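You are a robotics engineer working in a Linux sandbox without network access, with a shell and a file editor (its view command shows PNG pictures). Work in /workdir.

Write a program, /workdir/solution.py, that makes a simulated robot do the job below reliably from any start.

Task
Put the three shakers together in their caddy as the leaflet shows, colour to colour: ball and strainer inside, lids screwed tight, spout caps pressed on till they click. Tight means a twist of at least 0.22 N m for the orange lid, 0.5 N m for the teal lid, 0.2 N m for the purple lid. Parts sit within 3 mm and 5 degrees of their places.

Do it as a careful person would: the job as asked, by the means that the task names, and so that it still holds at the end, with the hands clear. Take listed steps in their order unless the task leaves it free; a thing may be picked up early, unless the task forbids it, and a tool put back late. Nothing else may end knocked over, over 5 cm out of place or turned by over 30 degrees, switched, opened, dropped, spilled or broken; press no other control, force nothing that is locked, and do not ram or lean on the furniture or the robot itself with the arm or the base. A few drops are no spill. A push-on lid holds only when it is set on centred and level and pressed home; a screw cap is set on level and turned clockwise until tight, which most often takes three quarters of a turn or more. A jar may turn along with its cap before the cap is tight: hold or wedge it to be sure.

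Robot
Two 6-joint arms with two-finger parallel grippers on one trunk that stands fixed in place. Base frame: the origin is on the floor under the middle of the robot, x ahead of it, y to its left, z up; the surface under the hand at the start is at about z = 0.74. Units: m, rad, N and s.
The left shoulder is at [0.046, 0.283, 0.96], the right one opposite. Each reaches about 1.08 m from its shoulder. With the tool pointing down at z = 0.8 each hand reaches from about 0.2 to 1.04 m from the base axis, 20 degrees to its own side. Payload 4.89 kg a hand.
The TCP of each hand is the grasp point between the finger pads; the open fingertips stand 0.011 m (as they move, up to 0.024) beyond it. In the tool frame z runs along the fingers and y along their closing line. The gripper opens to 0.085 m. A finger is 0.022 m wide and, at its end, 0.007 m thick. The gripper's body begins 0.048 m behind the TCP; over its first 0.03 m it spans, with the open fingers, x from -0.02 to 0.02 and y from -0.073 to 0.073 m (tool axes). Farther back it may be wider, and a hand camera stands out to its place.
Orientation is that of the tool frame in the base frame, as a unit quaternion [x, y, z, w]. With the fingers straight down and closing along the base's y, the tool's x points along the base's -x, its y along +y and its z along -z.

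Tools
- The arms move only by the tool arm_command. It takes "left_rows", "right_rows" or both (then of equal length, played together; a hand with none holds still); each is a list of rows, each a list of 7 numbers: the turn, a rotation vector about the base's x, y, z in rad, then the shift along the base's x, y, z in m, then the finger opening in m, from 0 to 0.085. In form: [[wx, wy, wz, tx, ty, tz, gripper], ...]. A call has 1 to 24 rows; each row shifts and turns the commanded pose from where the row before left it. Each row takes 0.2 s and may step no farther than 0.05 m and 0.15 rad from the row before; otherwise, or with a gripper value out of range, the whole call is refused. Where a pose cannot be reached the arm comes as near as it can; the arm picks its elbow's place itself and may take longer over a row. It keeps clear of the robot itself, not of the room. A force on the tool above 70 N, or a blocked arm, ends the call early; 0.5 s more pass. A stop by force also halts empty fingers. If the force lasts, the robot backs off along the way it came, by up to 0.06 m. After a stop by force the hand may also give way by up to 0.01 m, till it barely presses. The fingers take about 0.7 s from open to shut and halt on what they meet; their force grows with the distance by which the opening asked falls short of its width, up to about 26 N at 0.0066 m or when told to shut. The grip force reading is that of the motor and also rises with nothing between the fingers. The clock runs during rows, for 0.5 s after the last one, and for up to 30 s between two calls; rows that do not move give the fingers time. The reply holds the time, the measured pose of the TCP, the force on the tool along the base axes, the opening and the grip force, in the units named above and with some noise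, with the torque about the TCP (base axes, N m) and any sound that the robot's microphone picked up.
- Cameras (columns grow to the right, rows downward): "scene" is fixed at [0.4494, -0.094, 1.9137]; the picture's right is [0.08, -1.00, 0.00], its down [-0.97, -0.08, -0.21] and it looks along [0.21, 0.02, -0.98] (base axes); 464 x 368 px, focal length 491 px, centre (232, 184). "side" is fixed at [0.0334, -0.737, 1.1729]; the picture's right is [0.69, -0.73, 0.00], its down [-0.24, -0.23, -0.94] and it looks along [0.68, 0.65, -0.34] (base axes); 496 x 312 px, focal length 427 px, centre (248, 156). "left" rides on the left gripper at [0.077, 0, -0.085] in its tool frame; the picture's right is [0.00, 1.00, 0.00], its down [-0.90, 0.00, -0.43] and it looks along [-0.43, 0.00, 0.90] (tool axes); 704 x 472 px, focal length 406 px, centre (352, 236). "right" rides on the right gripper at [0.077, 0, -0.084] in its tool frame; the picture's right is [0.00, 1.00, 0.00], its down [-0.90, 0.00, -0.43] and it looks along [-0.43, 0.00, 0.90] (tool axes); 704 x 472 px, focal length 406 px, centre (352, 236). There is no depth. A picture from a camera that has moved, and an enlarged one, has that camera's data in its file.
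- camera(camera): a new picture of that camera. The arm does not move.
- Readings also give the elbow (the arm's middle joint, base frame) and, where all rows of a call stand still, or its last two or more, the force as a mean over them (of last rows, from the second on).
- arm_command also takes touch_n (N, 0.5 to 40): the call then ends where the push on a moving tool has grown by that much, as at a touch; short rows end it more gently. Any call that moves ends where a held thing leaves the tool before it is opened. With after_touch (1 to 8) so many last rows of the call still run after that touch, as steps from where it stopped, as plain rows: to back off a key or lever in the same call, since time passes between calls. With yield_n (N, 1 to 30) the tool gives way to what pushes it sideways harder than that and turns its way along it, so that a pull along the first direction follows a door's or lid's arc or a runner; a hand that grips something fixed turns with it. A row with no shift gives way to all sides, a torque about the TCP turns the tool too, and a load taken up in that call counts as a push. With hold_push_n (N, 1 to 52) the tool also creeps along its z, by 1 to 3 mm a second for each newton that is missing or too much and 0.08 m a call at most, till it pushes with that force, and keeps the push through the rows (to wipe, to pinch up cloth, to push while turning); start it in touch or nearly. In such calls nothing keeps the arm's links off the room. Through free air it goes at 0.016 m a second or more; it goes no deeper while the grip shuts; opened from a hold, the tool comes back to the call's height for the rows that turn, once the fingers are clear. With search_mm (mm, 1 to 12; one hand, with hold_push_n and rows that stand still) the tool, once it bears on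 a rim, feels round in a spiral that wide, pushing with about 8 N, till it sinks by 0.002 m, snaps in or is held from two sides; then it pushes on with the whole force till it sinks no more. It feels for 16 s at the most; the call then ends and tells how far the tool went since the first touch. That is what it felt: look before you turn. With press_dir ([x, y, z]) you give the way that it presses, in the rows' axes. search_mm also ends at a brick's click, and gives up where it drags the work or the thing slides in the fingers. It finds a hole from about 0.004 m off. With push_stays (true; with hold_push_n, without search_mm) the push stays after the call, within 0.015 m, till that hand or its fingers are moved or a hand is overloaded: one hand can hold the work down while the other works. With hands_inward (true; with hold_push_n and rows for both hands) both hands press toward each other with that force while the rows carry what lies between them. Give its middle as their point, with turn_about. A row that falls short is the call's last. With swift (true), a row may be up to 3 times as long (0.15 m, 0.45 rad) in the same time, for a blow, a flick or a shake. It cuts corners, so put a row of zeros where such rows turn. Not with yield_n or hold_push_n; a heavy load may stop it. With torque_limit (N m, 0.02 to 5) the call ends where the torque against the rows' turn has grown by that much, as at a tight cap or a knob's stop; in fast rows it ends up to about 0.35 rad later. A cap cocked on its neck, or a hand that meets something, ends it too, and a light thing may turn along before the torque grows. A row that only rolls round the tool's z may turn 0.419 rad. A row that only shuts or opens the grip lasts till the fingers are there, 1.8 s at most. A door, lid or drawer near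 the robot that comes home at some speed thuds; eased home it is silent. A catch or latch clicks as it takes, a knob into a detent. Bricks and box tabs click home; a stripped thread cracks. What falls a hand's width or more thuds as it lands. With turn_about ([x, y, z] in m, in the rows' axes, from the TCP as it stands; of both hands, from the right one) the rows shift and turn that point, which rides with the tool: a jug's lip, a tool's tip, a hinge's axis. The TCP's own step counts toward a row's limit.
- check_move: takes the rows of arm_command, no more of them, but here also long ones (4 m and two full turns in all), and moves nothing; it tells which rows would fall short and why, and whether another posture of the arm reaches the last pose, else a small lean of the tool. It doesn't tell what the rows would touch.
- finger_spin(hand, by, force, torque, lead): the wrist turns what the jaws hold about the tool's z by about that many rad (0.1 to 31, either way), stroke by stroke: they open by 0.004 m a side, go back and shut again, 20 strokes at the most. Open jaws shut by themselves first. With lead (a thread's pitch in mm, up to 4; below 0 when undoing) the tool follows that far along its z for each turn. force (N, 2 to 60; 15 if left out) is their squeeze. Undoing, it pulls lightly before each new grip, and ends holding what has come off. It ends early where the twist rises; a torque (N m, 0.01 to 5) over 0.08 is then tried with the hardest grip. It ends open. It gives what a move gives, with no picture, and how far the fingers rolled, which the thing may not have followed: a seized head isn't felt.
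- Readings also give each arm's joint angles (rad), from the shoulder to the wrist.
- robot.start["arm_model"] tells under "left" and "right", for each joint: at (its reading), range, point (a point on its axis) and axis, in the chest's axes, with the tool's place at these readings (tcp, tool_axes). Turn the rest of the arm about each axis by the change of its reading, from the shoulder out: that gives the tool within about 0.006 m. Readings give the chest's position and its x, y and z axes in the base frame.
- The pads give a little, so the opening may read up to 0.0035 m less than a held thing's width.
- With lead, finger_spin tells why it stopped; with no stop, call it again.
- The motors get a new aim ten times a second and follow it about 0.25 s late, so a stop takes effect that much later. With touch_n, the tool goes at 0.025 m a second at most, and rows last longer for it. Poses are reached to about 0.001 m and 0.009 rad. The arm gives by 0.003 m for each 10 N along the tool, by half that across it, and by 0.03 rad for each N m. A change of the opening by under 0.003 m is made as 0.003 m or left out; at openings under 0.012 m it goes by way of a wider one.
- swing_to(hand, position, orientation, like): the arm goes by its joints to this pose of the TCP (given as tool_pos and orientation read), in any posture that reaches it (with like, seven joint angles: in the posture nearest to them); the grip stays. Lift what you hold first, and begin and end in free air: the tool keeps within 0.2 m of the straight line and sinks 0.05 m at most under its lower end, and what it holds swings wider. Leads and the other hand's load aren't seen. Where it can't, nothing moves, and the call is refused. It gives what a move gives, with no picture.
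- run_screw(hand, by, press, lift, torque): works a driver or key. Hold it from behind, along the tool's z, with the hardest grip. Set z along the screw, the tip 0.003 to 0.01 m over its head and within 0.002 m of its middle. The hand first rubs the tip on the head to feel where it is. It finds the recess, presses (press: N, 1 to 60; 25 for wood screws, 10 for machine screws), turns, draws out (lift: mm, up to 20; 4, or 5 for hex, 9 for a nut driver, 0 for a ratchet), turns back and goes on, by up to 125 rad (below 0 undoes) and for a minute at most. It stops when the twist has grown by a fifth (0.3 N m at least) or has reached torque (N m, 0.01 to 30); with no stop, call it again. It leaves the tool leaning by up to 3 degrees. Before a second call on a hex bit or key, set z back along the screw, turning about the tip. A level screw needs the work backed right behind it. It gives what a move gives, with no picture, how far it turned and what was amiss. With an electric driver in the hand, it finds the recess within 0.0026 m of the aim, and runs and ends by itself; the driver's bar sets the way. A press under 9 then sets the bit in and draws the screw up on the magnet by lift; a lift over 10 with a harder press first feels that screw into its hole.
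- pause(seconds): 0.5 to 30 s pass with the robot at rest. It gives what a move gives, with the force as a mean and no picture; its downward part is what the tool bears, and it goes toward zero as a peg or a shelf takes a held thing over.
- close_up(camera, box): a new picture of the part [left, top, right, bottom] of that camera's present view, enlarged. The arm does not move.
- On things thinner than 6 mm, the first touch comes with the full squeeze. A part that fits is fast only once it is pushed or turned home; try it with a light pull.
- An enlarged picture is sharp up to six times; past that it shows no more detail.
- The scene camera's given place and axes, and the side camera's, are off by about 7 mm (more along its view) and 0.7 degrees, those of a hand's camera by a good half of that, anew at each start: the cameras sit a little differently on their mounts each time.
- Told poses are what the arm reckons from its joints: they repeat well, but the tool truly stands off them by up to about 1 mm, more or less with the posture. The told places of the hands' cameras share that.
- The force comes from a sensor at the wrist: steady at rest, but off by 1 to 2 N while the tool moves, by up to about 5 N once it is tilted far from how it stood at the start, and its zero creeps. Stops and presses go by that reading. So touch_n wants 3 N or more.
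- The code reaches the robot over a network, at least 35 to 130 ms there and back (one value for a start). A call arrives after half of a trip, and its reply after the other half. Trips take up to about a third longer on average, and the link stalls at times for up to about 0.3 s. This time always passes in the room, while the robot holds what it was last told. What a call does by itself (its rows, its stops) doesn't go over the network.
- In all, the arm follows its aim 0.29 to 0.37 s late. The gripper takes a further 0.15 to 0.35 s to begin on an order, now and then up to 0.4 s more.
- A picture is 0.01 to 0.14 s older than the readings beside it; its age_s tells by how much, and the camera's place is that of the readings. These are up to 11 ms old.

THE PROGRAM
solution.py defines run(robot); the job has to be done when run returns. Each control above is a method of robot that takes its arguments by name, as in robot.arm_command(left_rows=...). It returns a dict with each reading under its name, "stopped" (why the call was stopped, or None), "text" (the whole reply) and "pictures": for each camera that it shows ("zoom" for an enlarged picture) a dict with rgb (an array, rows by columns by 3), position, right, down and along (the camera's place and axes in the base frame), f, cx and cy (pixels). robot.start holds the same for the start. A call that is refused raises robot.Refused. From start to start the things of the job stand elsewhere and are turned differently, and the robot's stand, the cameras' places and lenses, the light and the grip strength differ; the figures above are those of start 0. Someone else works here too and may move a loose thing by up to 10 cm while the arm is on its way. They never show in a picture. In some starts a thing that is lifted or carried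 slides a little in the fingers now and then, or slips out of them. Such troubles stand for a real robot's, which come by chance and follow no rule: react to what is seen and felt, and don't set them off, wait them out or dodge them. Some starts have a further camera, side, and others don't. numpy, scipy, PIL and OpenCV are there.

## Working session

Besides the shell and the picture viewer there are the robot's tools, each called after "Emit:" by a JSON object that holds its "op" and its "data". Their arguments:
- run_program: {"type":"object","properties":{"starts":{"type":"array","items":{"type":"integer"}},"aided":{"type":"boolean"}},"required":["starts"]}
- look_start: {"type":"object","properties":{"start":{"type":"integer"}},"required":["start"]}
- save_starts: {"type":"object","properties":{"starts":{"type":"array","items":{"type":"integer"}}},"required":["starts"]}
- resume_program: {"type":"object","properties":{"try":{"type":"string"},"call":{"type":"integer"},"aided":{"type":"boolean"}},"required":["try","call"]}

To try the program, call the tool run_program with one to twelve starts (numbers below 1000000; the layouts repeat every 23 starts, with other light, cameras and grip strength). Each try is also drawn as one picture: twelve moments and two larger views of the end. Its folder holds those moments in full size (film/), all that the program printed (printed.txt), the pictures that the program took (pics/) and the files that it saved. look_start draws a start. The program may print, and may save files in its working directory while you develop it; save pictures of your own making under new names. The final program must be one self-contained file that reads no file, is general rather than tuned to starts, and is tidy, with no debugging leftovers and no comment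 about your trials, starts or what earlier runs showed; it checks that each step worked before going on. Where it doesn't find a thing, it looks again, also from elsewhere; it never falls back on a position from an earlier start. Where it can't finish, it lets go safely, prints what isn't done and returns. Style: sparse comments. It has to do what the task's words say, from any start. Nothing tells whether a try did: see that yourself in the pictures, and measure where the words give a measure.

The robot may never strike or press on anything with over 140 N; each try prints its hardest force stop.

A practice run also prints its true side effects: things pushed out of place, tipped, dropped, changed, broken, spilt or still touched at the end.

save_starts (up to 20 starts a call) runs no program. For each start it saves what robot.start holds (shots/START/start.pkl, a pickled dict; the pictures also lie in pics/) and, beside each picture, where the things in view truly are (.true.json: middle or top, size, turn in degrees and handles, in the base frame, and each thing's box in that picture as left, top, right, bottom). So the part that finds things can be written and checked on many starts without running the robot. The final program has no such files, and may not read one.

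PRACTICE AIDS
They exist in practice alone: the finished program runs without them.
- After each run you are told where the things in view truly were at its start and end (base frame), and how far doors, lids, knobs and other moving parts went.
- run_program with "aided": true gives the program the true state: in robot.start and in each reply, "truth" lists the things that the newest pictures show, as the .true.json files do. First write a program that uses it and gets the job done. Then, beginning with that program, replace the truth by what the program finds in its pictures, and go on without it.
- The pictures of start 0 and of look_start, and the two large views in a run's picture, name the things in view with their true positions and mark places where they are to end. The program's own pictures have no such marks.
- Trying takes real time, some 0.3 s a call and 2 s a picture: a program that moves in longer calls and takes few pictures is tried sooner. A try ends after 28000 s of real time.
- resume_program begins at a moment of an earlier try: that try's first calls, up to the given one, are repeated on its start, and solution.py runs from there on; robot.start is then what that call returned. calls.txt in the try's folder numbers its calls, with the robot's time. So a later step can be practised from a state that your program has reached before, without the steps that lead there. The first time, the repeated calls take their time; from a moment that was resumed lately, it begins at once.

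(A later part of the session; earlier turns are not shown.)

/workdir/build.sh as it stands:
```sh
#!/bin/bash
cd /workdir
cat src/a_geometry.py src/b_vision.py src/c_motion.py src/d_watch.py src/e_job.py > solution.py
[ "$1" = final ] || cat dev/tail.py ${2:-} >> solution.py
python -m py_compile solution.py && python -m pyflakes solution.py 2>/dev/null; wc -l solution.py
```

```bash
cd /workdir; cp -r src src_v10; ./build.sh final; wc -l solution.py; tail -40 solution.py; grep -n "drop\b\|DEV\|debug\|truth" solution.py | head -20; ls
```

```text
1599 solution.py
1599 solution.py

    def attempt(self, action, *arguments):
        """Runs a step. If it fails in any way, says why and empties the hands."""
        try:
            return action(*arguments)
        except Exception as trouble:
            print(trouble)
            if action != self.recover:
                self.attempt(self.recover)

    def work(self):
        """Goes through the steps in their order, and then once more for what is left."""
        for k, step in 2 * list(enumerate(STEPS)):
            self.absent, misses = set(), 0
            for n in range(18 if step in PARTS else 6):
                colours = [colour for colour, shaker in self.shakers.items() if step not in shaker and all(x in shaker for x in STEPS[:k])]
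                if not colours or misses == 2:
                    break
                if step in PARTS:
                    misses += self.attempt(self.add, step, colours) is False
                else:
                    colour = colours[n % len(colours)]
                    self.attempt(self.tighten if step == 'twist' else self.click, colour)
                    if step not in self.shakers[colour]:
                        self.attempt(self.locate_caddy, self.hands(colour)[0])

    def finish(self):
        self.attempt(self.recover)
        for arm in self.arms:
            self.attempt(self.park, arm)
        for colour in COLOURS:
            undone = [step for step in STEPS if step not in self.shakers.get(colour, ())]
            print(f'{colour} shaker:', 'not done: ' + ', '.join(undone) if undone else f'done, lid tight at {self.shakers[colour]["twist"]:.2f} N m')


def run(robot):
    job = Job(robot)
    if job.attempt(job.survey) or job.attempt(job.survey):
        job.work()
    job.finish()
__pycache__
base_exp.py
build.sh
dev
dump.py
final_v1.py
final_v2.py
mont.py
pics
runs
shots
solution.py
src
src_v1
src_v10
src_v2
src_v3
src_v4
src_v5
src_v6
src_v7
src_v8
src_v9
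start0
tmp
```

```bash
cd /workdir; sed -n 1,420p solution.py
```

```text
"""Puts three shakers together in their caddy, seeing with the two hand cameras."""
import itertools

import cv2
import numpy as np
from scipy import ndimage
from scipy.spatial.distance import cdist
from scipy.spatial.transform import Rotation, Slerp

AHEAD, LEFT, UP = np.eye(3)
TABLE, MAT, MAT_SIZE = 0.74, 0.748, (0.135, 0.43)
LEAFLET_SIZE = 0.21, 0.149
OVERHEAD = 0.88
OPEN = 0.085
CAMERA_PLACE, CAMERA_TILT = np.array([0.077, 0, -0.085]), 0.4435


class Trouble(Exception):
    """A step did not go as planned."""


# ---------------------------------------------------------------- geometry

def norm(v):
    return np.linalg.norm(v, axis=-1)


def unit(v):
    return v / np.maximum(norm(v), 1e-12)[..., None]


def dot(a, b):
    return (a * b).sum(-1)


def angle(a, b):
    return np.arccos(np.clip(dot(unit(a), unit(b)), -1, 1))


def combinations(*choices):
    return [x.ravel() for x in np.meshgrid(*choices)]


def turn(w):
    w = np.asarray(w, float)
    return Rotation.from_rotvec(w.reshape(-1, 3)).as_matrix().reshape(w.shape + (3,))


def pose(R=np.eye(3), p=np.zeros(3)):
    T = np.zeros(np.broadcast_shapes(np.shape(R)[:-2], np.shape(p)[:-1]) + (4, 4))
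    T[..., :3, :3], T[..., :3, 3], T[..., 3, 3] = R, p, 1
    return T


def shifted(T, d):
    return pose(T[..., :3, :3], T[..., :3, 3] + d)


def mapped(T, points):
    return points @ np.swapaxes(T[..., :3, :3], -1, -2) + T[..., None, :3, 3]


def frame(p, axis):
    """The pose at p whose z is the axis, by the shortest turn from upright."""
    side = np.cross(UP, axis)
    return pose(turn((unit(side) if norm(side) > 1e-9 else AHEAD) * angle(UP, axis)), p)


def steps(path):
    """Rotation vectors and shifts from each pose to the next."""
    R = path[1:, :3, :3] @ np.swapaxes(path[:-1, :3, :3], 1, 2)
    return Rotation.from_matrix(R).as_rotvec(), np.diff(path[:, :3, 3], axis=0)


def resampled(path, marks, at):
    R = Slerp(marks, Rotation.from_matrix(path[:, :3, :3]))(at).as_matrix()
    return pose(R, np.column_stack([np.interp(at, marks, x) for x in path[:, :3, 3].T]))


def line(a, b, count):
    return resampled(np.array([a, b]), [0, 1], np.linspace(0, 1, count + 1))


def pointing(heading, lean):
    """Tool axes: fingers leaning from straight down toward the heading, the camera behind them."""
    return turn(np.multiply.outer(heading, UP)) @ turn(np.multiply.outer(lean, -LEFT)) @ np.diag([-1., 1, -1])


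def box(centre, half, T=np.eye(4)):
    return T @ pose(p=centre), half, 0.


class Room:
    """Boxes and cylinders (pose, half sizes, corner radius) and balls, for asking distances."""

    def __init__(self, grounds, solids, balls):
        poses, half, corner = (np.array(x) for x in zip(*grounds, *solids))
        inverse = np.linalg.inv(poses)
        self.axes = inverse[:, :3, :3].transpose(2, 1, 0).reshape(3, -1).astype(np.float32)
        self.origins = inverse[:, :3, 3].T.astype(np.float32)
        self.core = (half - np.outer(corner, [1, 1, 0])).T.astype(np.float32)
        self.corner, self.grounds, self.balls = corner.astype(np.float32), len(grounds), balls

    def clearance(self, centres, radii):
        """For each set of balls its least gap. Gaps to the ground count fourfold, as fingers work near it."""
        points = centres.reshape(-1, 3).astype(np.float32)
        x, y, z = np.moveaxis(abs((points @ self.axes).reshape(len(points), 3, -1) + self.origins) - self.core, 1, 0)
        side = np.hypot(x.clip(0), y.clip(0)) + np.minimum(np.maximum(x, y), 0) - self.corner
        gaps = np.hypot(side.clip(0), z.clip(0)) + np.minimum(np.maximum(side, z), 0)
        gaps = gaps.reshape(len(centres), len(radii), -1) - radii[:, None].astype(np.float32)
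        gaps[..., :self.grounds] *= 4
        others = (cdist(points, self.balls[0]) - self.balls[1]).min(1).reshape(len(centres), -1) - radii
        return np.minimum(gaps.min((1, 2)), others.min(1))


# ---------------------------------------------------------------- the arms

def fingertip(opening):
    """How far the fingertips stand beyond the TCP."""
    return np.sqrt(0.0572 ** 2 - (opening / 2 - 0.0046) ** 2) - 0.0325


def hand_balls(opening):
    """The hand as rows of x, y, z, radius in the tool frame."""
    y, z = opening / 2, fingertip(opening)
    finger = [(0.0075, y + 0.0035, z - 0.0035, 0.0035), (0.005, y + 0.007, z - 0.013, 0.007),
              (0.005, y + 0.007, z - 0.024, 0.007), (0.004, y + 0.012, z - 0.036, 0.012),
              (0.005, y + 0.021, z - 0.048, 0.015), (0.007, y / 2 + 0.037, z / 2 - 0.063, 0.017),
              (0.006, 0.054, -0.078, 0.02), (0.003, 0.018, -0.069, 0.023)]
    body = [(0, 0, z, 0.046) for z in (-0.11, -0.15, -0.19)] + [(0, 0, z, 0.055) for z in (-0.23, -0.265)]
    camera = [(0.08, 0, -0.098, 0.028), (0.05, 0, -0.11, 0.022), (-0.04, 0, -0.088, 0.026), (-0.04, 0, -0.112, 0.026)]
    return np.vstack([np.multiply(finger, (a, b, 1, 1)) for a in (1, -1) for b in (1, -1)] + [body, camera])


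class Arm:
    """One arm in its elbow-up posture: its state, kinematics and body."""
    UPPER, FORE, ASIDE, ALONG, TOOL = 0.425, 0.392, 0.134, 0.1, 0.242

    def __init__(self, name, start):
        self.name, self.side = name, 1 if name == 'left' else -1
        model = start['arm_model'][name]
        self.base = np.add(start['chest position'], model['point'][0])
        self.limits = np.delete(model['range'], 2, axis=0) + [0.06, -0.06]
        self.limits[2, 0], self.limits[4] = 0.3, (0.4, np.pi - 0.4)
        self.read(start)
        self.rest = pose(pointing(0., 0.), self.base + [0.3, self.side * 0.12, 0.12])
        self.opening, self.held, self.misses = OPEN, None, []
        self.mount, self.gains, self.dazzled = np.zeros(6), None, False

    def read(self, reply):
        self.at = pose(Rotation.from_quat(reply[self.name + '_orientation']).as_matrix(), reply[self.name + '_tool_pos'])
        self.width = reply[self.name + '_gripper_width']
        self.force, self.moment = (np.array(reply[self.name + key]) for key in ('_contact_force', '_moment'))

    def forward(self, q):
        heading, lift, bend, pitch, swing, roll = q.T[:, :, None]
        out = np.cos(heading) * AHEAD - self.side * np.sin(heading) * LEFT
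        across = self.side * np.cross(UP, out)

        def ray(a):
            return np.sin(a) * out + np.cos(a) * UP
        link, under = ray(lift + bend - pitch + np.pi / 2), ray(lift + bend - pitch + np.pi)
        z = np.sin(swing) * under - np.cos(swing) * across
        x = self.side * np.sin(roll) * np.cross(z, link) - np.cos(roll) * link
        p = self.UPPER * ray(lift) + self.FORE * ray(lift + bend) - self.ASIDE * across + self.ALONG * link + self.TOOL * z
        return pose(np.stack([x, np.cross(z, x), z], -1), self.base + p)

    def inverse(self, T):
        """Joint angles, how far they are inside their limits, and balls along the links."""
        x, z = T[:, :3, 0], T[:, :3, 2]
        centre = T[:, :3, 3] - self.TOOL * z - self.base
        radius = norm(centre[:, :2])
        heading = -self.side * np.arctan2(centre[:, 1], centre[:, 0]) - np.arcsin(np.minimum(self.ASIDE / radius, 1))
        out = np.outer(np.cos(heading), AHEAD) - self.side * np.outer(np.sin(heading), LEFT)
        across = self.side * np.cross(UP, out)
        tip = np.arctan2(-dot(z, out), -z[:, 2])
        link = np.cos(tip)[:, None] * out - np.outer(np.sin(tip), UP)
        wrist = centre - self.ALONG * link + self.ASIDE * across
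        bend = np.arccos(np.clip((dot(wrist, wrist) - self.UPPER ** 2 - self.FORE ** 2) / (2 * self.UPPER * self.FORE), -1, 1))
        lift = np.arctan2(dot(wrist, out), wrist[:, 2]) - np.arctan2(self.FORE * np.sin(bend), self.UPPER + self.FORE * np.cos(bend))
        roll = np.arctan2(self.side * dot(x, np.cross(z, link)), -dot(x, link))
        q = np.column_stack([heading, lift, bend, lift + bend - tip, angle(z, -across), roll])
        slack = np.minimum(np.minimum(q - self.limits[:, 0], self.limits[:, 1] - q).min(1), 5 * (radius - 0.2))
        elbow = self.UPPER * (np.sin(lift)[:, None] * out + np.outer(np.cos(lift), UP))
        balls = ([elbow * k - 0.138 * across for k in (0, 0.25, 0.5, 0.75, 1)] + [elbow + (wrist - elbow) * k for k in np.linspace(0, 1, 7)]
                 + [wrist + 0.025 * across, wrist - 0.06 * across, centre - 0.125 * link, centre - 0.06 * link])
        return q, slack, self.base + np.stack(balls, 1)

    def reaches(self, points):
        """Whether the hand, pointing down, gets to these points and some way above them."""
        return self.inverse(pose(pointing(0., 0.), np.reshape(points, (-1, 3)) + 0.06 * UP))[1] > 0

    def wariness(self, R, p):
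        """A cost for tool axes like those of earlier reaches toward p that failed."""
        return sum(1.5 * np.exp(5 * (R * T[:3, :3]).sum((1, 2)) - 15) for T in self.misses if norm(T[:3, 3] - p) < 0.06)

    def hand(self, opening, loaded):
        return np.vstack([hand_balls(opening), self.held.balls()]) if loaded and self.held else hand_balls(opening)

    def lowest(self, T):
        hand = self.hand(self.width, True)
        return (mapped(T, hand[:, :3])[..., 2] - hand[:, 3]).min(-1)

    def body(self, T, opening, loaded=False):
        """Ball centres for each pose, their radii, and the gap to the arm's own links (below 0 out of reach)."""
        _, slack, links = self.inverse(T)
        hand = self.hand(opening, loaded)
        centres = mapped(T, hand[:, :3])
        girth = np.r_[[0.075] * 6, [0.055] * 10]
        wide = (hand[:, 2] > -0.13) & (hand[:, 3] > 0.015) | (hand[:, 2] > 0.03)
        own = (norm(centres[:, wide, None] - links[:, None, :11]) - girth[:11] - hand[wide, 3, None]).min((1, 2))
        return np.concatenate([centres, links], 1), np.r_[hand[:, 3], girth], np.where(slack > 0, own, -1)


# ---------------------------------------------------------------- the things

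class Shape:
    """A solid of revolution about its middle. Profile rows: radius and height in mm,
    whether the next face bears the thing's colour, and how well this corner shows."""
    PITCH = 0.0025

    def __init__(self, profile):
        r, h, tone, crease = np.array(profile, float).T
        r, h = r / 1000, (h - h.max() / 2) / 1000
        self.radius, self.half, self.corners = r.max(), h.max(), np.column_stack([r, h])
        self.r, self.h, self.dr = r[:-1], h[:-1], np.diff(r)
        self.dh = np.where(np.diff(h) == 0, 1e-5, np.diff(h))
        self.tone, self.crease = np.r_[tone[:-1], 0], crease
        self.ring, phase = self.spread(2 * np.pi * r)
        self.out = np.column_stack([np.cos(2 * np.pi * phase), np.sin(2 * np.pi * phase), 0 * phase])
        self.cloud = self.out * r[self.ring, None] + np.outer(h[self.ring], UP)
        self.face, self.run = self.spread(abs(self.dh))

    def spread(self, lengths):
        counts = (lengths / self.PITCH).astype(int)
        return np.repeat(np.arange(len(counts)), counts), np.concatenate([(np.arange(n) + 0.5) / n for n in counts])

    def below(self, axis):
        """How far the thing reaches under its middle when its axis stands so."""
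        return (np.stack([norm(axis[..., :2]), -axis[..., 2]], -1) @ self.corners.T).max(-1)

    def hit(self, eye, rays):
        """For each ray the face that it meets first (-1 for none) and the distance."""
        slope, start = rays[:, 2:] * self.dr, self.r * self.dh + (eye[2] - self.h) * self.dr
        a = dot(rays[:, :2], rays[:, :2])[:, None] * self.dh ** 2 - slope ** 2
        b = (rays[:, :2] @ eye[:2])[:, None] * self.dh ** 2 - slope * start
        c = eye[:2] @ eye[:2] * self.dh ** 2 - start ** 2
        with np.errstate(all='ignore'):
            t = (np.multiply.outer([1, -1], np.sqrt(b * b - a * c)) - b) / a
            run = (eye[2] + t * rays[:, 2:] - self.h) / self.dh
        t = np.where((run >= 0) & (run <= 1) & (t > 0), t, 9).min(0)
        return np.where(t.min(1) < 9, t.argmin(1), -1), t.min(1)

    def contour(self, eye):
        """Points where an edge may show from the eye, their tangents, and for creases the corner's number."""
        r, h = self.corners[self.ring].T
        before, after = (self.dh[i] * (self.out @ eye - r) > self.dr[i] * (eye[2] - h) for i in (self.ring - 1, self.ring))
        keep = (before != after) | before & (self.crease[self.ring] > 0)
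        points, tangents = [self.cloud[keep]], [np.cross(UP, self.out[keep])]
        corner = [np.where(before & after, self.ring, 0)[keep]]
        cosine = ((self.r + self.dr * (eye[2] - self.h) / self.dh) / norm(eye[:2]))[self.face]
        keep = (abs(cosine) < 1) & (self.dh[self.face] > 0)
        i, run = self.face[keep], self.run[keep]
        for side in (1, -1):
            phase = np.arctan2(eye[1], eye[0]) + side * np.arccos(cosine[keep])
            out = np.column_stack([np.cos(phase), np.sin(phase), 0 * phase])
            tangents.append(out * self.dr[i, None] + np.outer(self.dh[i], UP))
            points.append(out * self.r[i, None] + np.outer(self.h[i], UP) + tangents[-1] * run[:, None])
            corner.append(0 * i)
        return np.vstack(points), unit(np.vstack(tangents)), np.concatenate(corner)


SHAPES = {
    'well': Shape([(0, 0, 0, 0), (31.45, 0, 0, 0), (31.45, 0.7, 1, 0), (31.4, 29.3, 1, 0.3), (30.6, 30, 1, 0), (27.8, 30, 1, 0),
                   (26.4, 27.7, 1, 0), (26.55, 1.7, 0, 0.5), (0, 1.7, 0, 0)]),
    'cup': Shape([(0, 0, 0, 0), (23.9, 0, 0, 0.3), (26.3, 58.1, 1, 1), (26.9, 83.9, 0, 1), (26.9, 110, 0, 0.5), (25.2, 110, 0, 0.5),
                  (22.5, 3, 0, 0), (0, 3, 0, 0)]),
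    'ball': Shape([(14.85 * np.sin(a), 14.85 * (1 - np.cos(a)), 1, 0) for a in np.linspace(0, np.pi, 13)]),
    'strainer': Shape([(0, 0, 0, 0), (21.8, 0, 0, 0.5), (22, 8.6, 0, 0), (26.45, 8.6, 0, 0.3), (26.6, 9.8, 1, 1), (20.3, 10, 0, 1),
                       (20.3, 2, 0, 0), (6.4, 2, 0, 0), (6.35, 21.4, 1, 0.5), (5.7, 22, 1, 0), (0, 22, 0, 0)]),
    'lid': Shape([(0, 28, 1, 0), (27.8, 28, 1, 0), (27.8, 0, 1, 0.5), (30.4, 0, 1, 0.3), (30.55, 28.7, 1, 0.4), (28.2, 31.3, 1, 0),
                  (9, 31.3, 1, 0), (8.9, 43.5, 1, 0), (8, 45, 1, 0), (6.8, 45, 1, 0.8), (6.8, 29, 1, 0), (0, 29, 0, 0)]),
    'cap': Shape([(0, 14, 1, 0), (9.9, 14, 1, 0), (9.9, 0, 1, 0.8), (12.45, 0, 1, 0.3), (12.65, 17, 1, 0.5), (11.4, 18, 1, 0), (0, 18, 0, 0)])}
COLOURS = ('orange', 'teal', 'purple')
KINDS = {**dict.fromkeys(COLOURS, ('cup', 'lid', 'cap')), 'yellow': ('ball',), 'white': ('strainer',)}
WELL_SPACING, WELL_HEIGHT = 0.095, MAT + 0.021
CARD = pose(turn(0.525 * LEFT), (TABLE + 0.005) * UP)


class Thing:
    """A part, or a well of the caddy, with its pose and how well that fits the pictures."""

    def __init__(self, kind, colour, T):
        self.kind, self.colour, self.T, self.shape = kind, colour, T, SHAPES[kind]
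        self.score = self.share = self.lead = self.failures = 0
        self.seen_from = self.p + UP

    def __str__(self):
        return f'{self.colour} {self.kind}'

    @property
    def p(self):
        return self.T[:3, 3]

    @property
    def axis(self):
        return self.T[:3, 2]

    @property
    def tilt(self):
        return angle(self.axis, UP)

    @property
    def overturned(self):
        """Whether this is a strainer on its head, whose white faces then lie in shadow."""
        return self.kind == 'strainer' and self.tilt > 1.2

    def at(self, T):
        return Thing(self.kind, self.colour, T)

    def like(self, other):
        return (self.kind, self.colour) == (other.kind, other.colour)

    def solids(self):
        r, h = self.shape.radius, self.shape.half
        pieces = {'lid': [(r, -h, 0.0085), (0.009, 0.0085, h)], 'strainer': [(r, -h, -0.001), (0.007, -0.001, h)]}
        return [(self.T @ pose(p=UP * (a + b) / 2), (r, r, (b - a) / 2), r) for r, a, b in pieces.get(self.kind, [(r, -h, h)])]

    def balls(self):
        """Rows of x, y, z, radius that about fill the thing."""
        r, h = self.shape.radius, self.shape.half
        if self.kind in ('lid', 'strainer'):
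            small = h * 0.7
            points = [*(turn(a * UP) @ [r - 0.8 * small, 0, small - h] for a in np.arange(8) * np.pi / 4), UP * (h - small)]
        else:
            small, points = r * 1.15, np.outer(np.linspace(-1, 1, 4), UP * max(h - 0.7 * r, 0))
        return np.column_stack([mapped(self.T, np.array(points)), np.full(len(points), small)])

    def hit(self, eye, rays):
        R = self.T[:3, :3]
        return self.shape.hit((eye - self.p) @ R, rays @ R)

    def explains(self, other):
        """Whether what was taken for the other may have been a glimpse of this cup."""
        alike = self.kind == 'cup' and other.colour in (self.colour, 'white')
        return alike and self.hit(other.seen_from, unit(other.p - other.seen_from)[None])[0][0] >= 0

    def hides(self, eye, points):
        rays, lengths = unit(points - eye), norm(points - eye)
        hidden = norm(np.cross(rays, self.p - eye)) < np.hypot(self.shape.radius, self.shape.half)
        if hidden.any():
            hidden[hidden] = self.hit(eye, rays[hidden])[1] < lengths[hidden] - 0.0015
        return hidden


class Card:
    """The leaflet, as something that hides what lies behind it."""
    colour = None

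    def __init__(self, leaflet):
        self.p, self.inverse = leaflet[:3, 3], np.linalg.inv(leaflet @ CARD)

    def hides(self, eye, points):
        a, b = mapped(self.inverse, eye[None]), mapped(self.inverse, points)
        _, across, up = (a + (b - a) * a[:, :1] / (a - b)[:, :1]).T
        return (a[:, 0] * b[:, 0] < 0) & (abs(across) < LEAFLET_SIZE[0] + 0.002) & (up < 2 * LEAFLET_SIZE[1])


# ---------------------------------------------------------------- seeing

def white_balance(rgb):
    """Channel gains that give the coolest large surface, the grey mat, its proper colour."""
    light = np.log(rgb[::4, ::4].reshape(-1, 3) + 1)
    light = light[(light.mean(1) > np.median(light.mean(1)) - 0.7) & (light.max(1) < 5.5)]
    warmth = light[:, 0] - light[:, 2]
    low, high = np.percentile(warmth, [5, 30])
    cast = np.median((light - light[:, 1:2])[(warmth >= low) & (warmth <= high)], 0) + [0.03, 0, 0.01]
    return np.exp(cast.max() - cast).astype(np.float32)


class View:
    """One picture of a hand camera."""

    def __init__(self, picture, arm):
        self.arm, self.f = arm, picture['f']
        self.centre = np.array([picture['cx'], picture['cy']]) - 0.5
        axes = Rotation.from_matrix(np.column_stack([picture[key] for key in ('right', 'down', 'along')]))
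        self.told = pose(axes.as_matrix(), picture['position'])
        self.place()
        rgb = cv2.GaussianBlur(np.asarray(picture['rgb'], np.float32), (0, 0), 0.7)
        if arm.gains is None:
            arm.dazzled = (rgb.max(2) > 250).mean() > 0.35
            arm.gains = np.ones(3, np.float32) if arm.dazzled else white_balance(rgb)
        self.image = np.minimum(rgb * arm.gains, 255)
        self.light = np.log(self.image + 12)
        self.size = np.array(self.image.shape[1::-1])
        self.tones, self.masks = {}, {}
        self.fingers = np.zeros(self.image.shape[:2], np.uint8)
        y, z = arm.width / 2, fingertip(arm.width)
        links = [[(0.012, y - 0.001, z + 0.001), (0.012, y + 0.009, z + 0.001), (0.012, y - 0.001, z - 0.04), (0.012, y + 0.02, z - 0.04)],
                 [(0.012, y + 0.001, z - 0.036), (0.012, y + 0.03, z - 0.036), (0.018, 0.073, -0.07), (0.018, 0.004, -0.065)]]
        for link, side in itertools.product(links, (1, -1)):
            corners = np.vstack([np.multiply(link, (a, side, 1)) for a in (1, -1)])
            cv2.fillConvexPoly(self.fingers, self.hull(mapped(arm.at, corners)), 1)

    def place(self):
        self.T = self.told @ pose(turn(self.arm.mount[3:]), self.arm.mount[:3])
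        self.eye, self.R = self.T[:3, 3], self.T[:3, :3]

    def pixels(self, points):
        local = (points - self.eye) @ self.R
        return self.centre + self.f * local[..., :2] / np.maximum(local[..., 2:], 0.01)

    def hull(self, points):
        return cv2.convexHull(self.pixels(points).round().astype(np.int32))

    def rays(self, pixels):
        flat = (pixels - self.centre) / self.f
        return unit(np.concatenate([flat, np.ones_like(flat[..., :1])], -1)) @ self.R.T
```

```bash
cd /workdir; sed -n 421,850p solution.py
```

```text
    def ground(self, pixels, height):
        rays = self.rays(pixels)
        return self.eye + rays * (height - self.eye[2]) / np.minimum(rays[..., 2:], -1e-3)

    def read(self, image, pixels):
        x, y = np.moveaxis(pixels.round().clip(0, self.size - 1).astype(int), -1, 0)
        return image[y, x]

    def shows(self, pixels):
        return ((pixels > 2) & (pixels < self.size - 3)).all(-1) & (self.read(self.fingers, pixels) == 0)

    def tone(self, colour):
        """How much each pixel has the colour, from 0 to 1; white counts by brightness alone."""
        if colour not in self.tones:
            red, green, blue = np.moveaxis(self.light, 2, 0)
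            a, b = red - green, green - blue
            limits = {'orange': lambda: ((a - 0.26) / 0.2, (b - 0.05) / 0.1), 'teal': lambda: ((-a - 0.2) / 0.3, (b + 0.25) / 0.1),
                      'purple': lambda: ((a - b - 0.2) / 0.35, (-b - 0.05) / 0.15, (a + 0.05) / 0.1),
                      'yellow': lambda: ((b - 0.42) / 0.3, (0.4 - a) / 0.08, (a + 0.1) / 0.1)}
            self.tones[colour] = blue / 0.2 if colour == 'white' else np.min(limits[colour](), 0).clip(0, 1)
            if self.arm.dazzled and colour in ('orange', 'yellow'):
                # With red at its limit, the two look alike.
                either = (self.image[..., 0] > 240) * (a < 0.46) * ((b - 0.3) / 0.25).clip(0, 1)
                self.tones[colour] = np.maximum(self.tones[colour], either)
        return self.tones[colour]

    def mask(self, colour):
        if colour not in self.masks:
            self.masks[colour] = self.whites() if colour == 'white' else self.tone(colour) > 0.5
        return self.masks[colour]

    def whites(self):
        """Narrow stretches that are neutral and lighter than their surroundings."""
        small = cv2.resize((self.light * 40).astype(np.uint8), None, fx=0.25, fy=0.25, interpolation=cv2.INTER_AREA)
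        around = cv2.resize(cv2.medianBlur(small, 41).astype(np.float32), self.size.tolist()) / 40
        warmth, wood = (x[..., 0] - x[..., 2] for x in (self.light, around))
        blue = self.light[..., 2]
        lighter = (blue - around[..., 2] > 0.16) & (cv2.morphologyEx(blue, cv2.MORPH_TOPHAT, np.ones((27, 27))) > 0.12)
        return lighter & (np.ptp(self.light, axis=2) < 0.33) & ((wood < 0.22) | (warmth < wood - 0.15)) & (not self.arm.dazzled)

    def patches(self, colour, known=()):
        """Pixels of each patch of the colour that shows whole and belongs to no known thing, largest first."""
        mask = self.mask(colour).astype(np.uint8)
        for thing in known:
            if thing.colour == colour or colour == 'white' and thing.kind == 'cup':
                hull = self.hull(mapped(thing.T, thing.shape.cloud * 1.06))
                cv2.polylines(cv2.fillConvexPoly(mask, hull, 0), [hull], True, 0, 4)
        mask = cv2.morphologyEx(mask & (self.fingers == 0), cv2.MORPH_CLOSE, np.ones((3, 3)))
        found = []
        for outline in cv2.findContours(mask, cv2.RETR_EXTERNAL, cv2.CHAIN_APPROX_NONE)[0]:
            border = outline[:, 0]
            if len(border) > 25:
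                size = np.ptp(border, axis=0).max() * norm(self.ground(border.mean(0), MAT) - self.eye) / self.f
                if 0.018 < size < 0.18 and np.mean([self.shows(border + d) for d in ((2, 2), (-2, 2))]) > 0.9:
                    filled = cv2.drawContours(0 * mask, [cv2.convexHull(outline) if colour == 'white' else outline], 0, 1, -1)
                    found.append(cv2.findNonZero(filled)[:, 0])
        if self.arm.dazzled and colour == 'orange':
            found = [pixels for pixels in found if np.percentile(self.read(self.light, pixels) @ [1, -1, 0], 92) > 0.3]
        return sorted(found, key=len, reverse=True)

    def cover(self, thing, others):
        """How much of the thing's coloured surface shows its colour; NaN where the picture cannot tell."""
        span = np.ptp(self.pixels(mapped(thing.T, thing.shape.cloud)), axis=0)
        grid = self.pixels(thing.p) + span * np.mgrid[-0.6:0.6:30j, -0.6:0.6:30j].reshape(2, -1).T
        rays = self.rays(grid)
        face, length = thing.hit(self.eye, rays)
        toned = (thing.shape.tone[face] > 0) & (face != 0)
        keep = toned & self.shows(grid)
        for other in set(others) - {thing}:
            keep[keep] = ~other.hides(self.eye, (self.eye + rays * length[:, None])[keep])
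        washed = self.arm.dazzled and thing.colour == 'white'
        if keep.sum() < max(40, 0.5 * toned.sum()) or norm(thing.p - self.eye) > 0.5 or thing.overturned or washed:
            return np.nan
        return self.read(self.mask(thing.colour), grid[keep]).mean()

    def snap(self, pixels, normals, reach, colour, sides):
        """The offset of the best edge along each normal and its quality.
        Sides tell where the colour lies, 0 for unknown; in glare it is not judged."""
        step = 0.5 if reach < 5 else 1.
        pad = int(round(2 / step))
        offsets = np.arange(-int(reach / step) - pad, int(reach / step) + pad + 1) * step
        strips = (pixels[:, None] + offsets[:, None] * normals[:, None]).astype(np.float32)
        along = (normals[:, None, ::-1] * [1.2, -1.2]).astype(np.float32)
        first, middle, last = (cv2.remap(self.image, strips + k * along, None, cv2.INTER_LINEAR, None, cv2.BORDER_REPLICATE) for k in (-1, 0, 1))
        colours = (first + middle + last) / 3
        change = ndimage.gaussian_filter1d(norm(np.gradient(colours, step, axis=1)), 0.35 / step, axis=1)
        strength = (change - 0.4 * norm(last - first)).clip(0) / (colours.mean(2) + 30)
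        tone = cv2.remap(self.tone(colour), strips, None, cv2.INTER_LINEAR, None, cv2.BORDER_REPLICATE)
        glare = (colours.max(2) > 250) & (colours.min(2) < 215) & (colour != 'white')
        telling = (sides[:, None] > 0) & ~glare[:, :-2 * pad] | (sides[:, None] < 0) & ~glare[:, 2 * pad:]
        gate = np.where(telling, (1.6 * sides[:, None] * (tone[:, :-2 * pad] - tone[:, 2 * pad:])).clip(0, 1), 1)
        a, b, c = (change[:, pad + k:len(offsets) - pad + k] for k in (-1, 0, 1))
        quality = (strength ** 2 / (strength ** 2 + 0.025 ** 2))[:, pad:-pad] * gate * ((b >= a) & (b > c))
        best = np.arange(len(pixels)), np.argmax(quality * strength[:, pad:-pad] ** 0.3 * np.exp(-(offsets[pad:-pad] / reach) ** 2), 1)
        fine = ((a - c) / np.minimum(2 * (a - 2 * b + c), -1e-6))[best].clip(-0.5, 0.5)
        return offsets[pad:-pad][best[1]] + step * fine, quality[best]

    def edges(self, thing, reach, others=()):
        """Rows of: edge point, how the edge moves in the picture as the point moves, its offset, weight and quality."""
        shape, R = thing.shape, thing.T[:3, :3]
        points, tangents, corner = shape.contour((self.eye - thing.p) @ R)
        points = points @ R.T + thing.p
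        keep = self.shows(self.pixels(points))
        for other in {thing, *others}:
            keep[keep] = ~other.hides(self.eye, points[keep])
        points, tangents, corner, pixels = points[keep], tangents[keep] @ R.T, corner[keep], self.pixels(points[keep])
        normals = unit(self.pixels(points + 1e-4 * tangents) - pixels)[:, ::-1] * [1, -1]
        rays = self.rays(np.vstack([pixels - 1.5 * normals, pixels + 1.5 * normals]))
        inner, outer = faces = thing.hit(self.eye, rays)[0].reshape(2, -1)
        tones = 1. * (faces >= 0) if thing.overturned else shape.tone[faces]
        weights = np.where(corner > 0, shape.crease[corner], np.where(faces.min(0) < 0, 0.5, 0.2))
        for other in {other for other in others if other.colour == thing.colour and norm(other.p - thing.p) < 0.15} - {thing}:
            alike = (faces < 0) & (other.shape.tone[other.hit(self.eye, rays)[0]] > 0).reshape(2, -1)
            tones[alike], weights[alike.any(0)] = 1, 0.1
        sides = tones[0] - tones[1]
        weights[sides != 0] = 1
        weights = weights * norm(np.cross(tangents, unit(points - self.eye)))
        keep = (inner != outer) & ((corner == 0) | (sides != 0) | (np.maximum(inner, outer) == corner) & (abs(inner - outer) == 1))
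        if reach > 5:
            keep &= sides != 0
        if self.arm.dazzled:
            keep &= (sides != 0) | (np.min([self.read(self.image, pixels + k * normals) for k in (-2, 0, 2)], (0, 2)) < 245)
        if not keep.any():
            return np.zeros((0, 9))
        points, pixels, normals = points[keep], pixels[keep], normals[keep]
        slopes = np.column_stack([self.f * normals, -dot(normals, pixels - self.centre)]) @ self.R.T / ((points - self.eye) @ self.R[:, 2:])
        held = self.arm.held and self.arm.held.like(thing)
        shaded = norm(thing.p - self.eye) < 0.16 and (thing.colour == 'white' or held and reach < 10)
        offsets, quality = self.snap(pixels, normals, reach, thing.colour, sides[keep] * (not shaded))
        return np.column_stack([points, slopes, offsets, weights[keep], quality])

    def shows_knob(self, strainer):
        """Whether the inner edges of a strainer show; its outer ones look like the rim of a bare cup."""
        rows = self.edges(strainer, 2)
        rows = rows[norm(np.cross(rows[:, :3] - strainer.p, strainer.axis)) < 0.021]
        return rows[:, 7] @ (rows[:, 8] * np.exp(-0.5 * (rows[:, 6] / 0.8) ** 2)) > 0.23 * (rows[:, 7].sum() + 3)

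    def right_way_round(self, cap, others):
        """A vote on the cap's nearer end: the open one is dark inside its rim, the closed one even. 0 if it hardly shows."""
        facing = unit(self.eye - cap.p) @ cap.axis
        radii = np.repeat([0.003, 0.006, 0.011], 16)
        points = mapped(cap.T, radii[:, None] * (3 * directions(90, 16)) + np.sign(facing) * cap.shape.half * UP)
        light, seen = self.read(self.light, self.pixels(points)).mean(1), self.shows(self.pixels(points))
        for other in others:
            seen &= ~other.hides(self.eye, points)
        if abs(facing) < 0.2 or seen.mean() < 0.85:
            return 0
        depth = np.percentile(light[seen & (radii > 0.01)], 30) - np.percentile(light[seen & (radii < 0.01)], 15)
        return facing * np.clip((0.2 - depth) / 0.1, -1, 1)


def solve(J, rows, reach, stiffness, strain):
    """The robust least-squares step for edge rows, held by springs that are already strained."""
    offsets, trust = rows[:, 6], rows[:, 7] * rows[:, 8]
    weights = trust
    for scale in (reach, reach / 2, reach / 3, reach / 4):
        step = np.linalg.solve((J.T * weights) @ J + stiffness, J.T @ (weights * offsets) - stiffness @ strain)
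        weights = trust / (1 + ((offsets - J @ step) / scale) ** 2)
    return step


def fit(views, things, spread, others=(), reaches=(9, 4, 2.5, 2), axes=np.eye(3)):
    """Moves the things together onto their edges. The spread (m and rad, along the axes) is how far they may be off."""
    start, moved = np.mean([thing.p for thing in things], 0), np.zeros(6)
    A = np.kron(np.eye(2), axes)
    stiffness = A @ np.diag(np.asarray(spread, float) ** -2) @ A.T
    for reach in reaches:
        rows = np.vstack([view.edges(thing, reach, [*others, *things]) for view in views for thing in things])
        pivot = start + moved[:3]
        J = np.column_stack([rows[:, 3:6], np.cross(rows[:, :3] - pivot, rows[:, 3:6])])
        step = solve(J, rows, reach, stiffness, moved)
        moved += step
        for thing in things:
            thing.T = pose(turn(step[3:]), pivot + step[:3]) @ shifted(thing.T, -pivot)
    support = rows[:, 8] * np.exp(-0.5 * ((rows[:, 6] - J @ step) / 0.8) ** 2)
    for thing in things:
        thing.score, thing.share = rows[:, 7] @ (support - 0.45), rows[:, 7] @ support / (rows[:, 7].sum() + 3)
    return things[0].share


def calibrate(arm, views, wells):
    """Finds how the hand's camera truly sits, from pictures of the wells taken from several sides."""
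    spread = np.r_[0.02, 0.02, 0.001, 1e-4, 1e-4, 0.05, [0.004] * 3, [0.01] * 3, [0.0004] * 3 * len(views)]
    state = np.r_[np.zeros(6), arm.mount, np.zeros(3 * len(views))]
    told = [view.told for view in views]
    for reach in (36, 20, 10, 5, 2.5, 2, 2):
        pivot, blocks, columns = wells[1].p.copy(), [], []
        for k, view in enumerate(views):
            rows = np.vstack([view.edges(well, reach, wells) for well in wells])
            points, slopes = rows[:, :3], rows[:, 3:6]
            blocks.append(rows)
            columns.append(np.column_stack([slopes, np.cross(points - pivot, slopes), -slopes @ view.R, -np.cross(points - view.eye, slopes) @ view.R,
                                            np.kron(np.eye(len(views))[k], -slopes)]))
        J, rows = np.vstack(columns), np.vstack(blocks)
        step = solve(J, rows, reach, np.diag((3 / spread) ** 2), state)
        state += step
        arm.mount = state[6:12].copy()
        for well in wells:
            well.T = pose(turn(step[3:6]), pivot + step[:3]) @ shifted(well.T, -pivot)
        for view, T, slip in zip(views, told, state[12:].reshape(-1, 3)):
            view.told = shifted(T, slip)
            view.place()
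    return min(rows[:, 7] @ (rows[:, 8] * (abs(rows[:, 6]) < 1)) / (rows[:, 7].sum() + 3) for rows in blocks)


def directions(tilt, count):
    return [turn(a * UP) @ [np.sin(np.radians(tilt)), 0, np.cos(np.radians(tilt))] for a in np.arange(count) * 2 * np.pi / count]


STANCES = {'ball': [UP], 'cup': [UP, *directions(14, 4), *directions(90, 16), -UP],
           'strainer': [UP, *directions(18, 6), *directions(149, 8)],
           'lid': [UP, *directions(12, 4), *directions(90, 10), *directions(148, 8)],
           'cap': [UP, *directions(25, 6), *directions(90, 10), -UP]}
LOOSE = (0.03, 0.03, 0.004, 0.3, 0.3, 0.3)
SEATED = (0.001, 0.001, 0.004, 0.3, 0.3, 0.3)


def guesses(view, pixels, colour):
    """Resting parts whose coloured outline would cover this patch of pixels, best first, with the overlap."""
    low, high = pixels.min(0), pixels.max(0)
    middle, size = (low + high) / 2, (high - low).max() * 0.85 + 4
    grid = (middle + size * np.mgrid[-1:1:26j, -1:1:26j].reshape(2, -1).T).round()
    grid = grid[view.shows(grid)]
    patch = np.isin(grid @ [1, 4096], pixels @ [1, 4096])
    rays, found = view.rays(grid), []
    for kind in KINDS[colour] if patch.any() else ():
        shape = SHAPES[kind]
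        for axis in STANCES[kind]:
            band = 0.016 * axis * (kind == 'cup')
            height = (TABLE + MAT) / 2 + shape.below(axis) + band[2]
            thing, aim = Thing(kind, colour, frame(np.zeros(3), axis)), grid[patch].mean(0)
            for _ in range(2):
                thing.T[:3, 3] = view.ground(aim, height) - band
                face = thing.hit(view.eye, rays)[0]
                covered = face >= 0 if kind == 'strainer' else shape.tone[face] > 0
                if covered.any():
                    aim = aim + grid[patch].mean(0) - grid[covered].mean(0)
            found.append(((covered & patch).sum() / (covered | patch).sum(), thing))
    return sorted(found, key=lambda pair: -pair[0])


def identify(views, candidates, others, spread=LOOSE):
    """Fits each candidate and gives the best, with its lead over any that would need another grasp."""
    for thing in candidates:
        fit(views[-1:], [thing], spread, others)
        if len(views) > 1:
            fit(views, [thing], spread, others, (14, 7, 4, 2.5, 2))
        if thing.kind == 'ball':
            thing.T = pose(p=thing.p)
        if thing.kind == 'cap' and sum(view.right_way_round(thing, others) for view in views) < 0:
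            thing.T = frame(thing.p, -thing.axis)
            fit(views, [thing], spread, others, (2.5, 2))
        if len(views) > 1 and thing.p[2] - thing.shape.below(thing.axis) < TABLE - 0.008:
            thing.score, thing.share = -99, 0
        thing.score -= 3 * (thing.tilt > 0.8)
    best = max(candidates, key=lambda thing: thing.score)
    best.lead = best.score - max([0] + [thing.score for thing in candidates if thing.kind != best.kind or angle(thing.axis, best.axis) > 0.5])
    if best.kind == 'cap' and sum(view.right_way_round(best, others) for view in views) < 0.4:
        best.lead = 0
    return best


def find_caddy(view, group):
    """Moves the group (the three wells first, then what stands in them) to where the picture shows it."""
    spots = [(i, pixels.mean(0)) for i, colour in enumerate(COLOURS) for pixels in view.patches(colour)]
    row, best = group[0].p - group[2].p, None
    for ((i, first), (j, second)), height in itertools.product(itertools.combinations(spots, 2), (0.775, 0.825, 0.875)):
        a, b = view.ground(first, height), view.ground(second, height)
        if i < j and abs(norm(a - b) / (j - i) - WELL_SPACING) < 0.012:
            R = turn(UP * (np.arctan2(*(a - b)[1::-1]) - np.arctan2(*row[1::-1])))
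            move = pose(R, ((a + b) - R @ (group[i].p + group[j].p)) / 2 * [1, 1, 0])
            trial = [thing.at(move @ thing.T) for thing in group]
            if fit([view], trial, (0.02, 0.02, 0.003, 1e-4, 1e-4, 0.1), reaches=(20, 9, 4, 2.5, 2)) > (best[0].share if best else 0.5):
                best = trial
    for thing, found in zip(group, best or ()):
        thing.T = shifted(found.T, UP * (thing.p[2] - found.p[2]))
    return best is not None


def find_outline(views, T, sides, shade, reach):
    """Shifts and turns T on the table until the pictures show a step of this shade across its sides (from, to, outward)."""
    points = np.vstack([np.linspace(a, b, 30) for a, b, _ in sides])
    outward = np.repeat([0.002 * out for _, _, out in sides], 30, axis=0)
    for x, y, yaw in ((reach, 0, 0.15), (0, reach, 0), (0.006, 0, 0.015), (0, 0.006, 0)):
        grid = np.meshgrid(*(np.linspace(-a, a, 1 + 2 * int(a / b)) for a, b in ((x, 0.002), (y, 0.001), (yaw, min(yaw / 5, 0.01) + 1e-9))))
        x, y, yaw = (a.reshape(-1, 1) for a in grid)
        trials, contrast = T @ pose(turn(yaw * UP), x * AHEAD + y * LEFT), 0
        for view in views:
            inner, outer = (view.pixels(mapped(trials, points + k * outward)) for k in (-1, 1))
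            step = (view.read(view.light, outer) - view.read(view.light, inner)) @ shade
            contrast += (step.clip(-0.1, 0.3) * view.shows(inner) * view.shows(outer)).sum(1)
        T = trials[np.argmax(contrast)]
    return T


def find_mat(views, guess):
    x, y = MAT_SIZE
    sides = [((-x, -y, TABLE), (-x, y, TABLE), -AHEAD), ((x, -y, MAT), (x, y, MAT), AHEAD)]
    return find_outline(views, guess, sides + [((-x, k * y, MAT), (x, k * y, MAT), k * LEFT) for k in (1, -1)], [1, 0, -1], 0.12)


def find_leaflet(views, guess):
    foot, up = CARD[:3, 3], CARD[:3, 2]
    ends = [foot + k * LEAFLET_SIZE[0] * LEFT for k in (1, -1)]
    sides = [(foot, end, -up) for end in ends] + [(end, end + 0.25 * up, unit(end - foot)) for end in ends]
    return find_outline(views, guess, sides, [0, 0, -1], 0.06)


# ---------------------------------------------------------------- moving

def furniture(mat, leaflet):
    """Grounds (table, mat, ball rest) and solids (the robot's trunk, shelf, its legs, the leaflet and its stand)."""
    grounds, solids = [box([0, 0, TABLE - 0.1], (3, 3, 0.1))], [box([0, 0, 0.7], (0.17, 0.55, 0.107))]
    if mat is None:
        return grounds, solids
    grounds += [box([0, 0, TABLE], (*MAT_SIZE, MAT - TABLE), mat), box([-0.015, -0.297, MAT], (0.02, 0.088, 0.006), mat)]
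    solids += [box([0.415, -0.025, 1.74], (0.25, 0.5, 0.5), mat), *(box([0.37, y, 1], (0.035, 0.03, 0.3), mat) for y in (0.455, -0.47))]
    (wide, high), card = LEAFLET_SIZE, leaflet @ CARD
    return grounds, solids + [box([0.002, 0, high], (0.002, wide, high), card), box([0.06, 0, high], (0.06, wide - 0.02, high), card)]


class Mover:
    """Moves the arms on paths that keep clear of everything known."""

    def __init__(self, robot):
        self.robot = robot
        self.left, self.right = self.arms = [Arm(name, robot.start) for name in ('left', 'right')]
        self.mat = self.leaflet = None
        self.shakers, self.loose, self.clicked = {}, [], False

    @property
    def caddy(self):
        """The three wells, then the parts in them."""
        return [shaker[kind] for kind in SHAPES for shaker in self.shakers.values() if kind in shaker]

    @property
    def things(self):
        return self.caddy + self.loose

    def besides(self, *things):
        """All else that can hide something."""
        return [thing for thing in self.things if thing not in things] + ([] if self.leaflet is None else [Card(self.leaflet)])

    def other(self, arm):
        return self.left if arm is self.right else self.right

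    def room(self, arm, without=(), alone=True):
        grounds, solids = furniture(self.mat, self.leaflet)
        solids += [solid for thing in self.things if thing not in without for solid in thing.solids()]
        if self.shakers:
            grounds.append(box(-0.018 * UP, (0.042, 0.14, 0.003), self.caddy[1].T))
        other = self.other(arm)
        centres, radii, _ = other.body((other.rest if alone else other.at)[None], other.width)
        return Room(grounds, solids, (centres[0], radii))

    def gaps(self, arm, poses, room, opening, loaded=False):
        """The least gap at each pose."""
        centres, radii, own = arm.body(poses.reshape(-1, 4, 4), opening, loaded)
        return np.minimum(room.clearance(centres, radii), own).reshape(poses.shape[:-2])

    def call(self, control, **arguments):
        reply = getattr(self.robot, control)(**arguments)
        for arm in self.arms:
            arm.read(reply)
        self.clicked |= 'snap' in reply['text'] or 'click' in reply['text']
        return reply

    def command(self, arm, rows, **options):
        rows = np.column_stack([rows, np.full(len(rows), arm.opening)])
        for part in np.array_split(rows, -(-len(rows) // 24)):
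            reply = self.call('arm_command', **{arm.name + '_rows': part.tolist()}, **options)
            if reply['stopped']:
                break
        return reply

    def follow(self, arm, path, speed, **options):
        path = np.concatenate([arm.at[None], np.reshape(path, (-1, 4, 4))])
        turns, shifts = steps(path)
        times = np.r_[0, np.cumsum(np.maximum(norm(shifts) / speed, norm(turns) / 0.72) + 1e-6)]
        rows = np.hstack(steps(resampled(path, times, np.linspace(0, times[-1], 2 + int(times[-1] / 0.2)))))
        return self.command(arm, np.vstack([rows, np.zeros(6)]), **options)

    def move(self, arm, path, speed=0.1):
        self.check(arm, self.follow(arm, path, speed)['stopped'])

    def feel(self, arm, goal, force=5., speed=0.025):
        """Goes straight for the goal and tells whether a touch, or the end of the arm's reach, cut the move short."""
        stopped = self.follow(arm, goal, speed, touch_n=force)['stopped']
        touched = bool(stopped) and 'changed by' in stopped
        self.check(arm, not touched and stopped)
        return touched or norm(arm.at[:3, 3] - goal[:3, 3]) > 0.005

    def check(self, arm, stopped):
        if stopped:
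            raise Trouble(f'the {arm.name} arm {stopped}')
        if arm.held and arm.width < 0.006:
            raise Trouble(f'the {arm.held} has left the hand')

    def grip(self, arm, opening):
        arm.opening = float(np.clip(opening, 0, OPEN))
        if abs(arm.opening - arm.width) > 0.002:
            self.command(arm, np.zeros((1, 6)))

    def route(self, arm, goal, margin=0.005, asides=(0,)):
        """The cheapest path that steps aside, rises or draws back, crosses over, and comes in again, with its gaps; or None."""
        room, opening = self.room(arm, alone=False), max(arm.opening, arm.width)
        ends = np.array([arm.at, goal])
        least = np.minimum(margin, self.gaps(arm, ends, room, opening, True) - 0.002)

        def rate(path, least):
            gap = self.gaps(arm, path, room, opening, True)
            turns, shifts = steps(path)
            height = arm.lowest(path) - OVERHEAD
            weight = 1 + np.where(height < 0, 2, 15 * height * bool(arm.held)) + 30 * np.clip(1 - gap / 0.04, 0, None) ** 2
            cost = (norm(shifts) + 0.2 * norm(turns)) @ (weight[1:] + weight[:-1]) / 2
            return (cost if gap.min() > least else np.inf), path, gap

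        ways = [np.vstack([np.linspace([0, 0, 0], [0, aside, 0], 3 * bool(aside), endpoint=False),
                           np.linspace([0, aside, 0], [-back, aside, up], 2 + int(np.hypot(back, up) / 0.015))])
                for aside, back, up in itertools.product(asides, (0, 0.07, 0.15, 0.26), (0, 0.04, 0.085, 0.125, 0.17))]
        outs, ins = ([rate(shifted(T, way), gap) for way in ways] for T, gap in zip(ends, least))
        pairs = [(a[0] + b[0] + norm(a[1][-1, :3, 3] - b[1][-1, :3, 3]), a, b) for a in outs for b in ins]
        best, found = np.inf, None
        for bound, a, b in sorted(pairs, key=lambda pair: pair[0]):
            if bound >= best:
                break
            q = arm.inverse(np.array([a[1][-1], b[1][-1]]))[0]
            count = 3 + int(abs(q[1] - q[0]) @ [30, 25, 20, 10, 10, 5])
            cost, path, gap = rate(arm.forward(np.linspace(*q, count)), margin)
            if a[0] + cost + b[0] < best:
```

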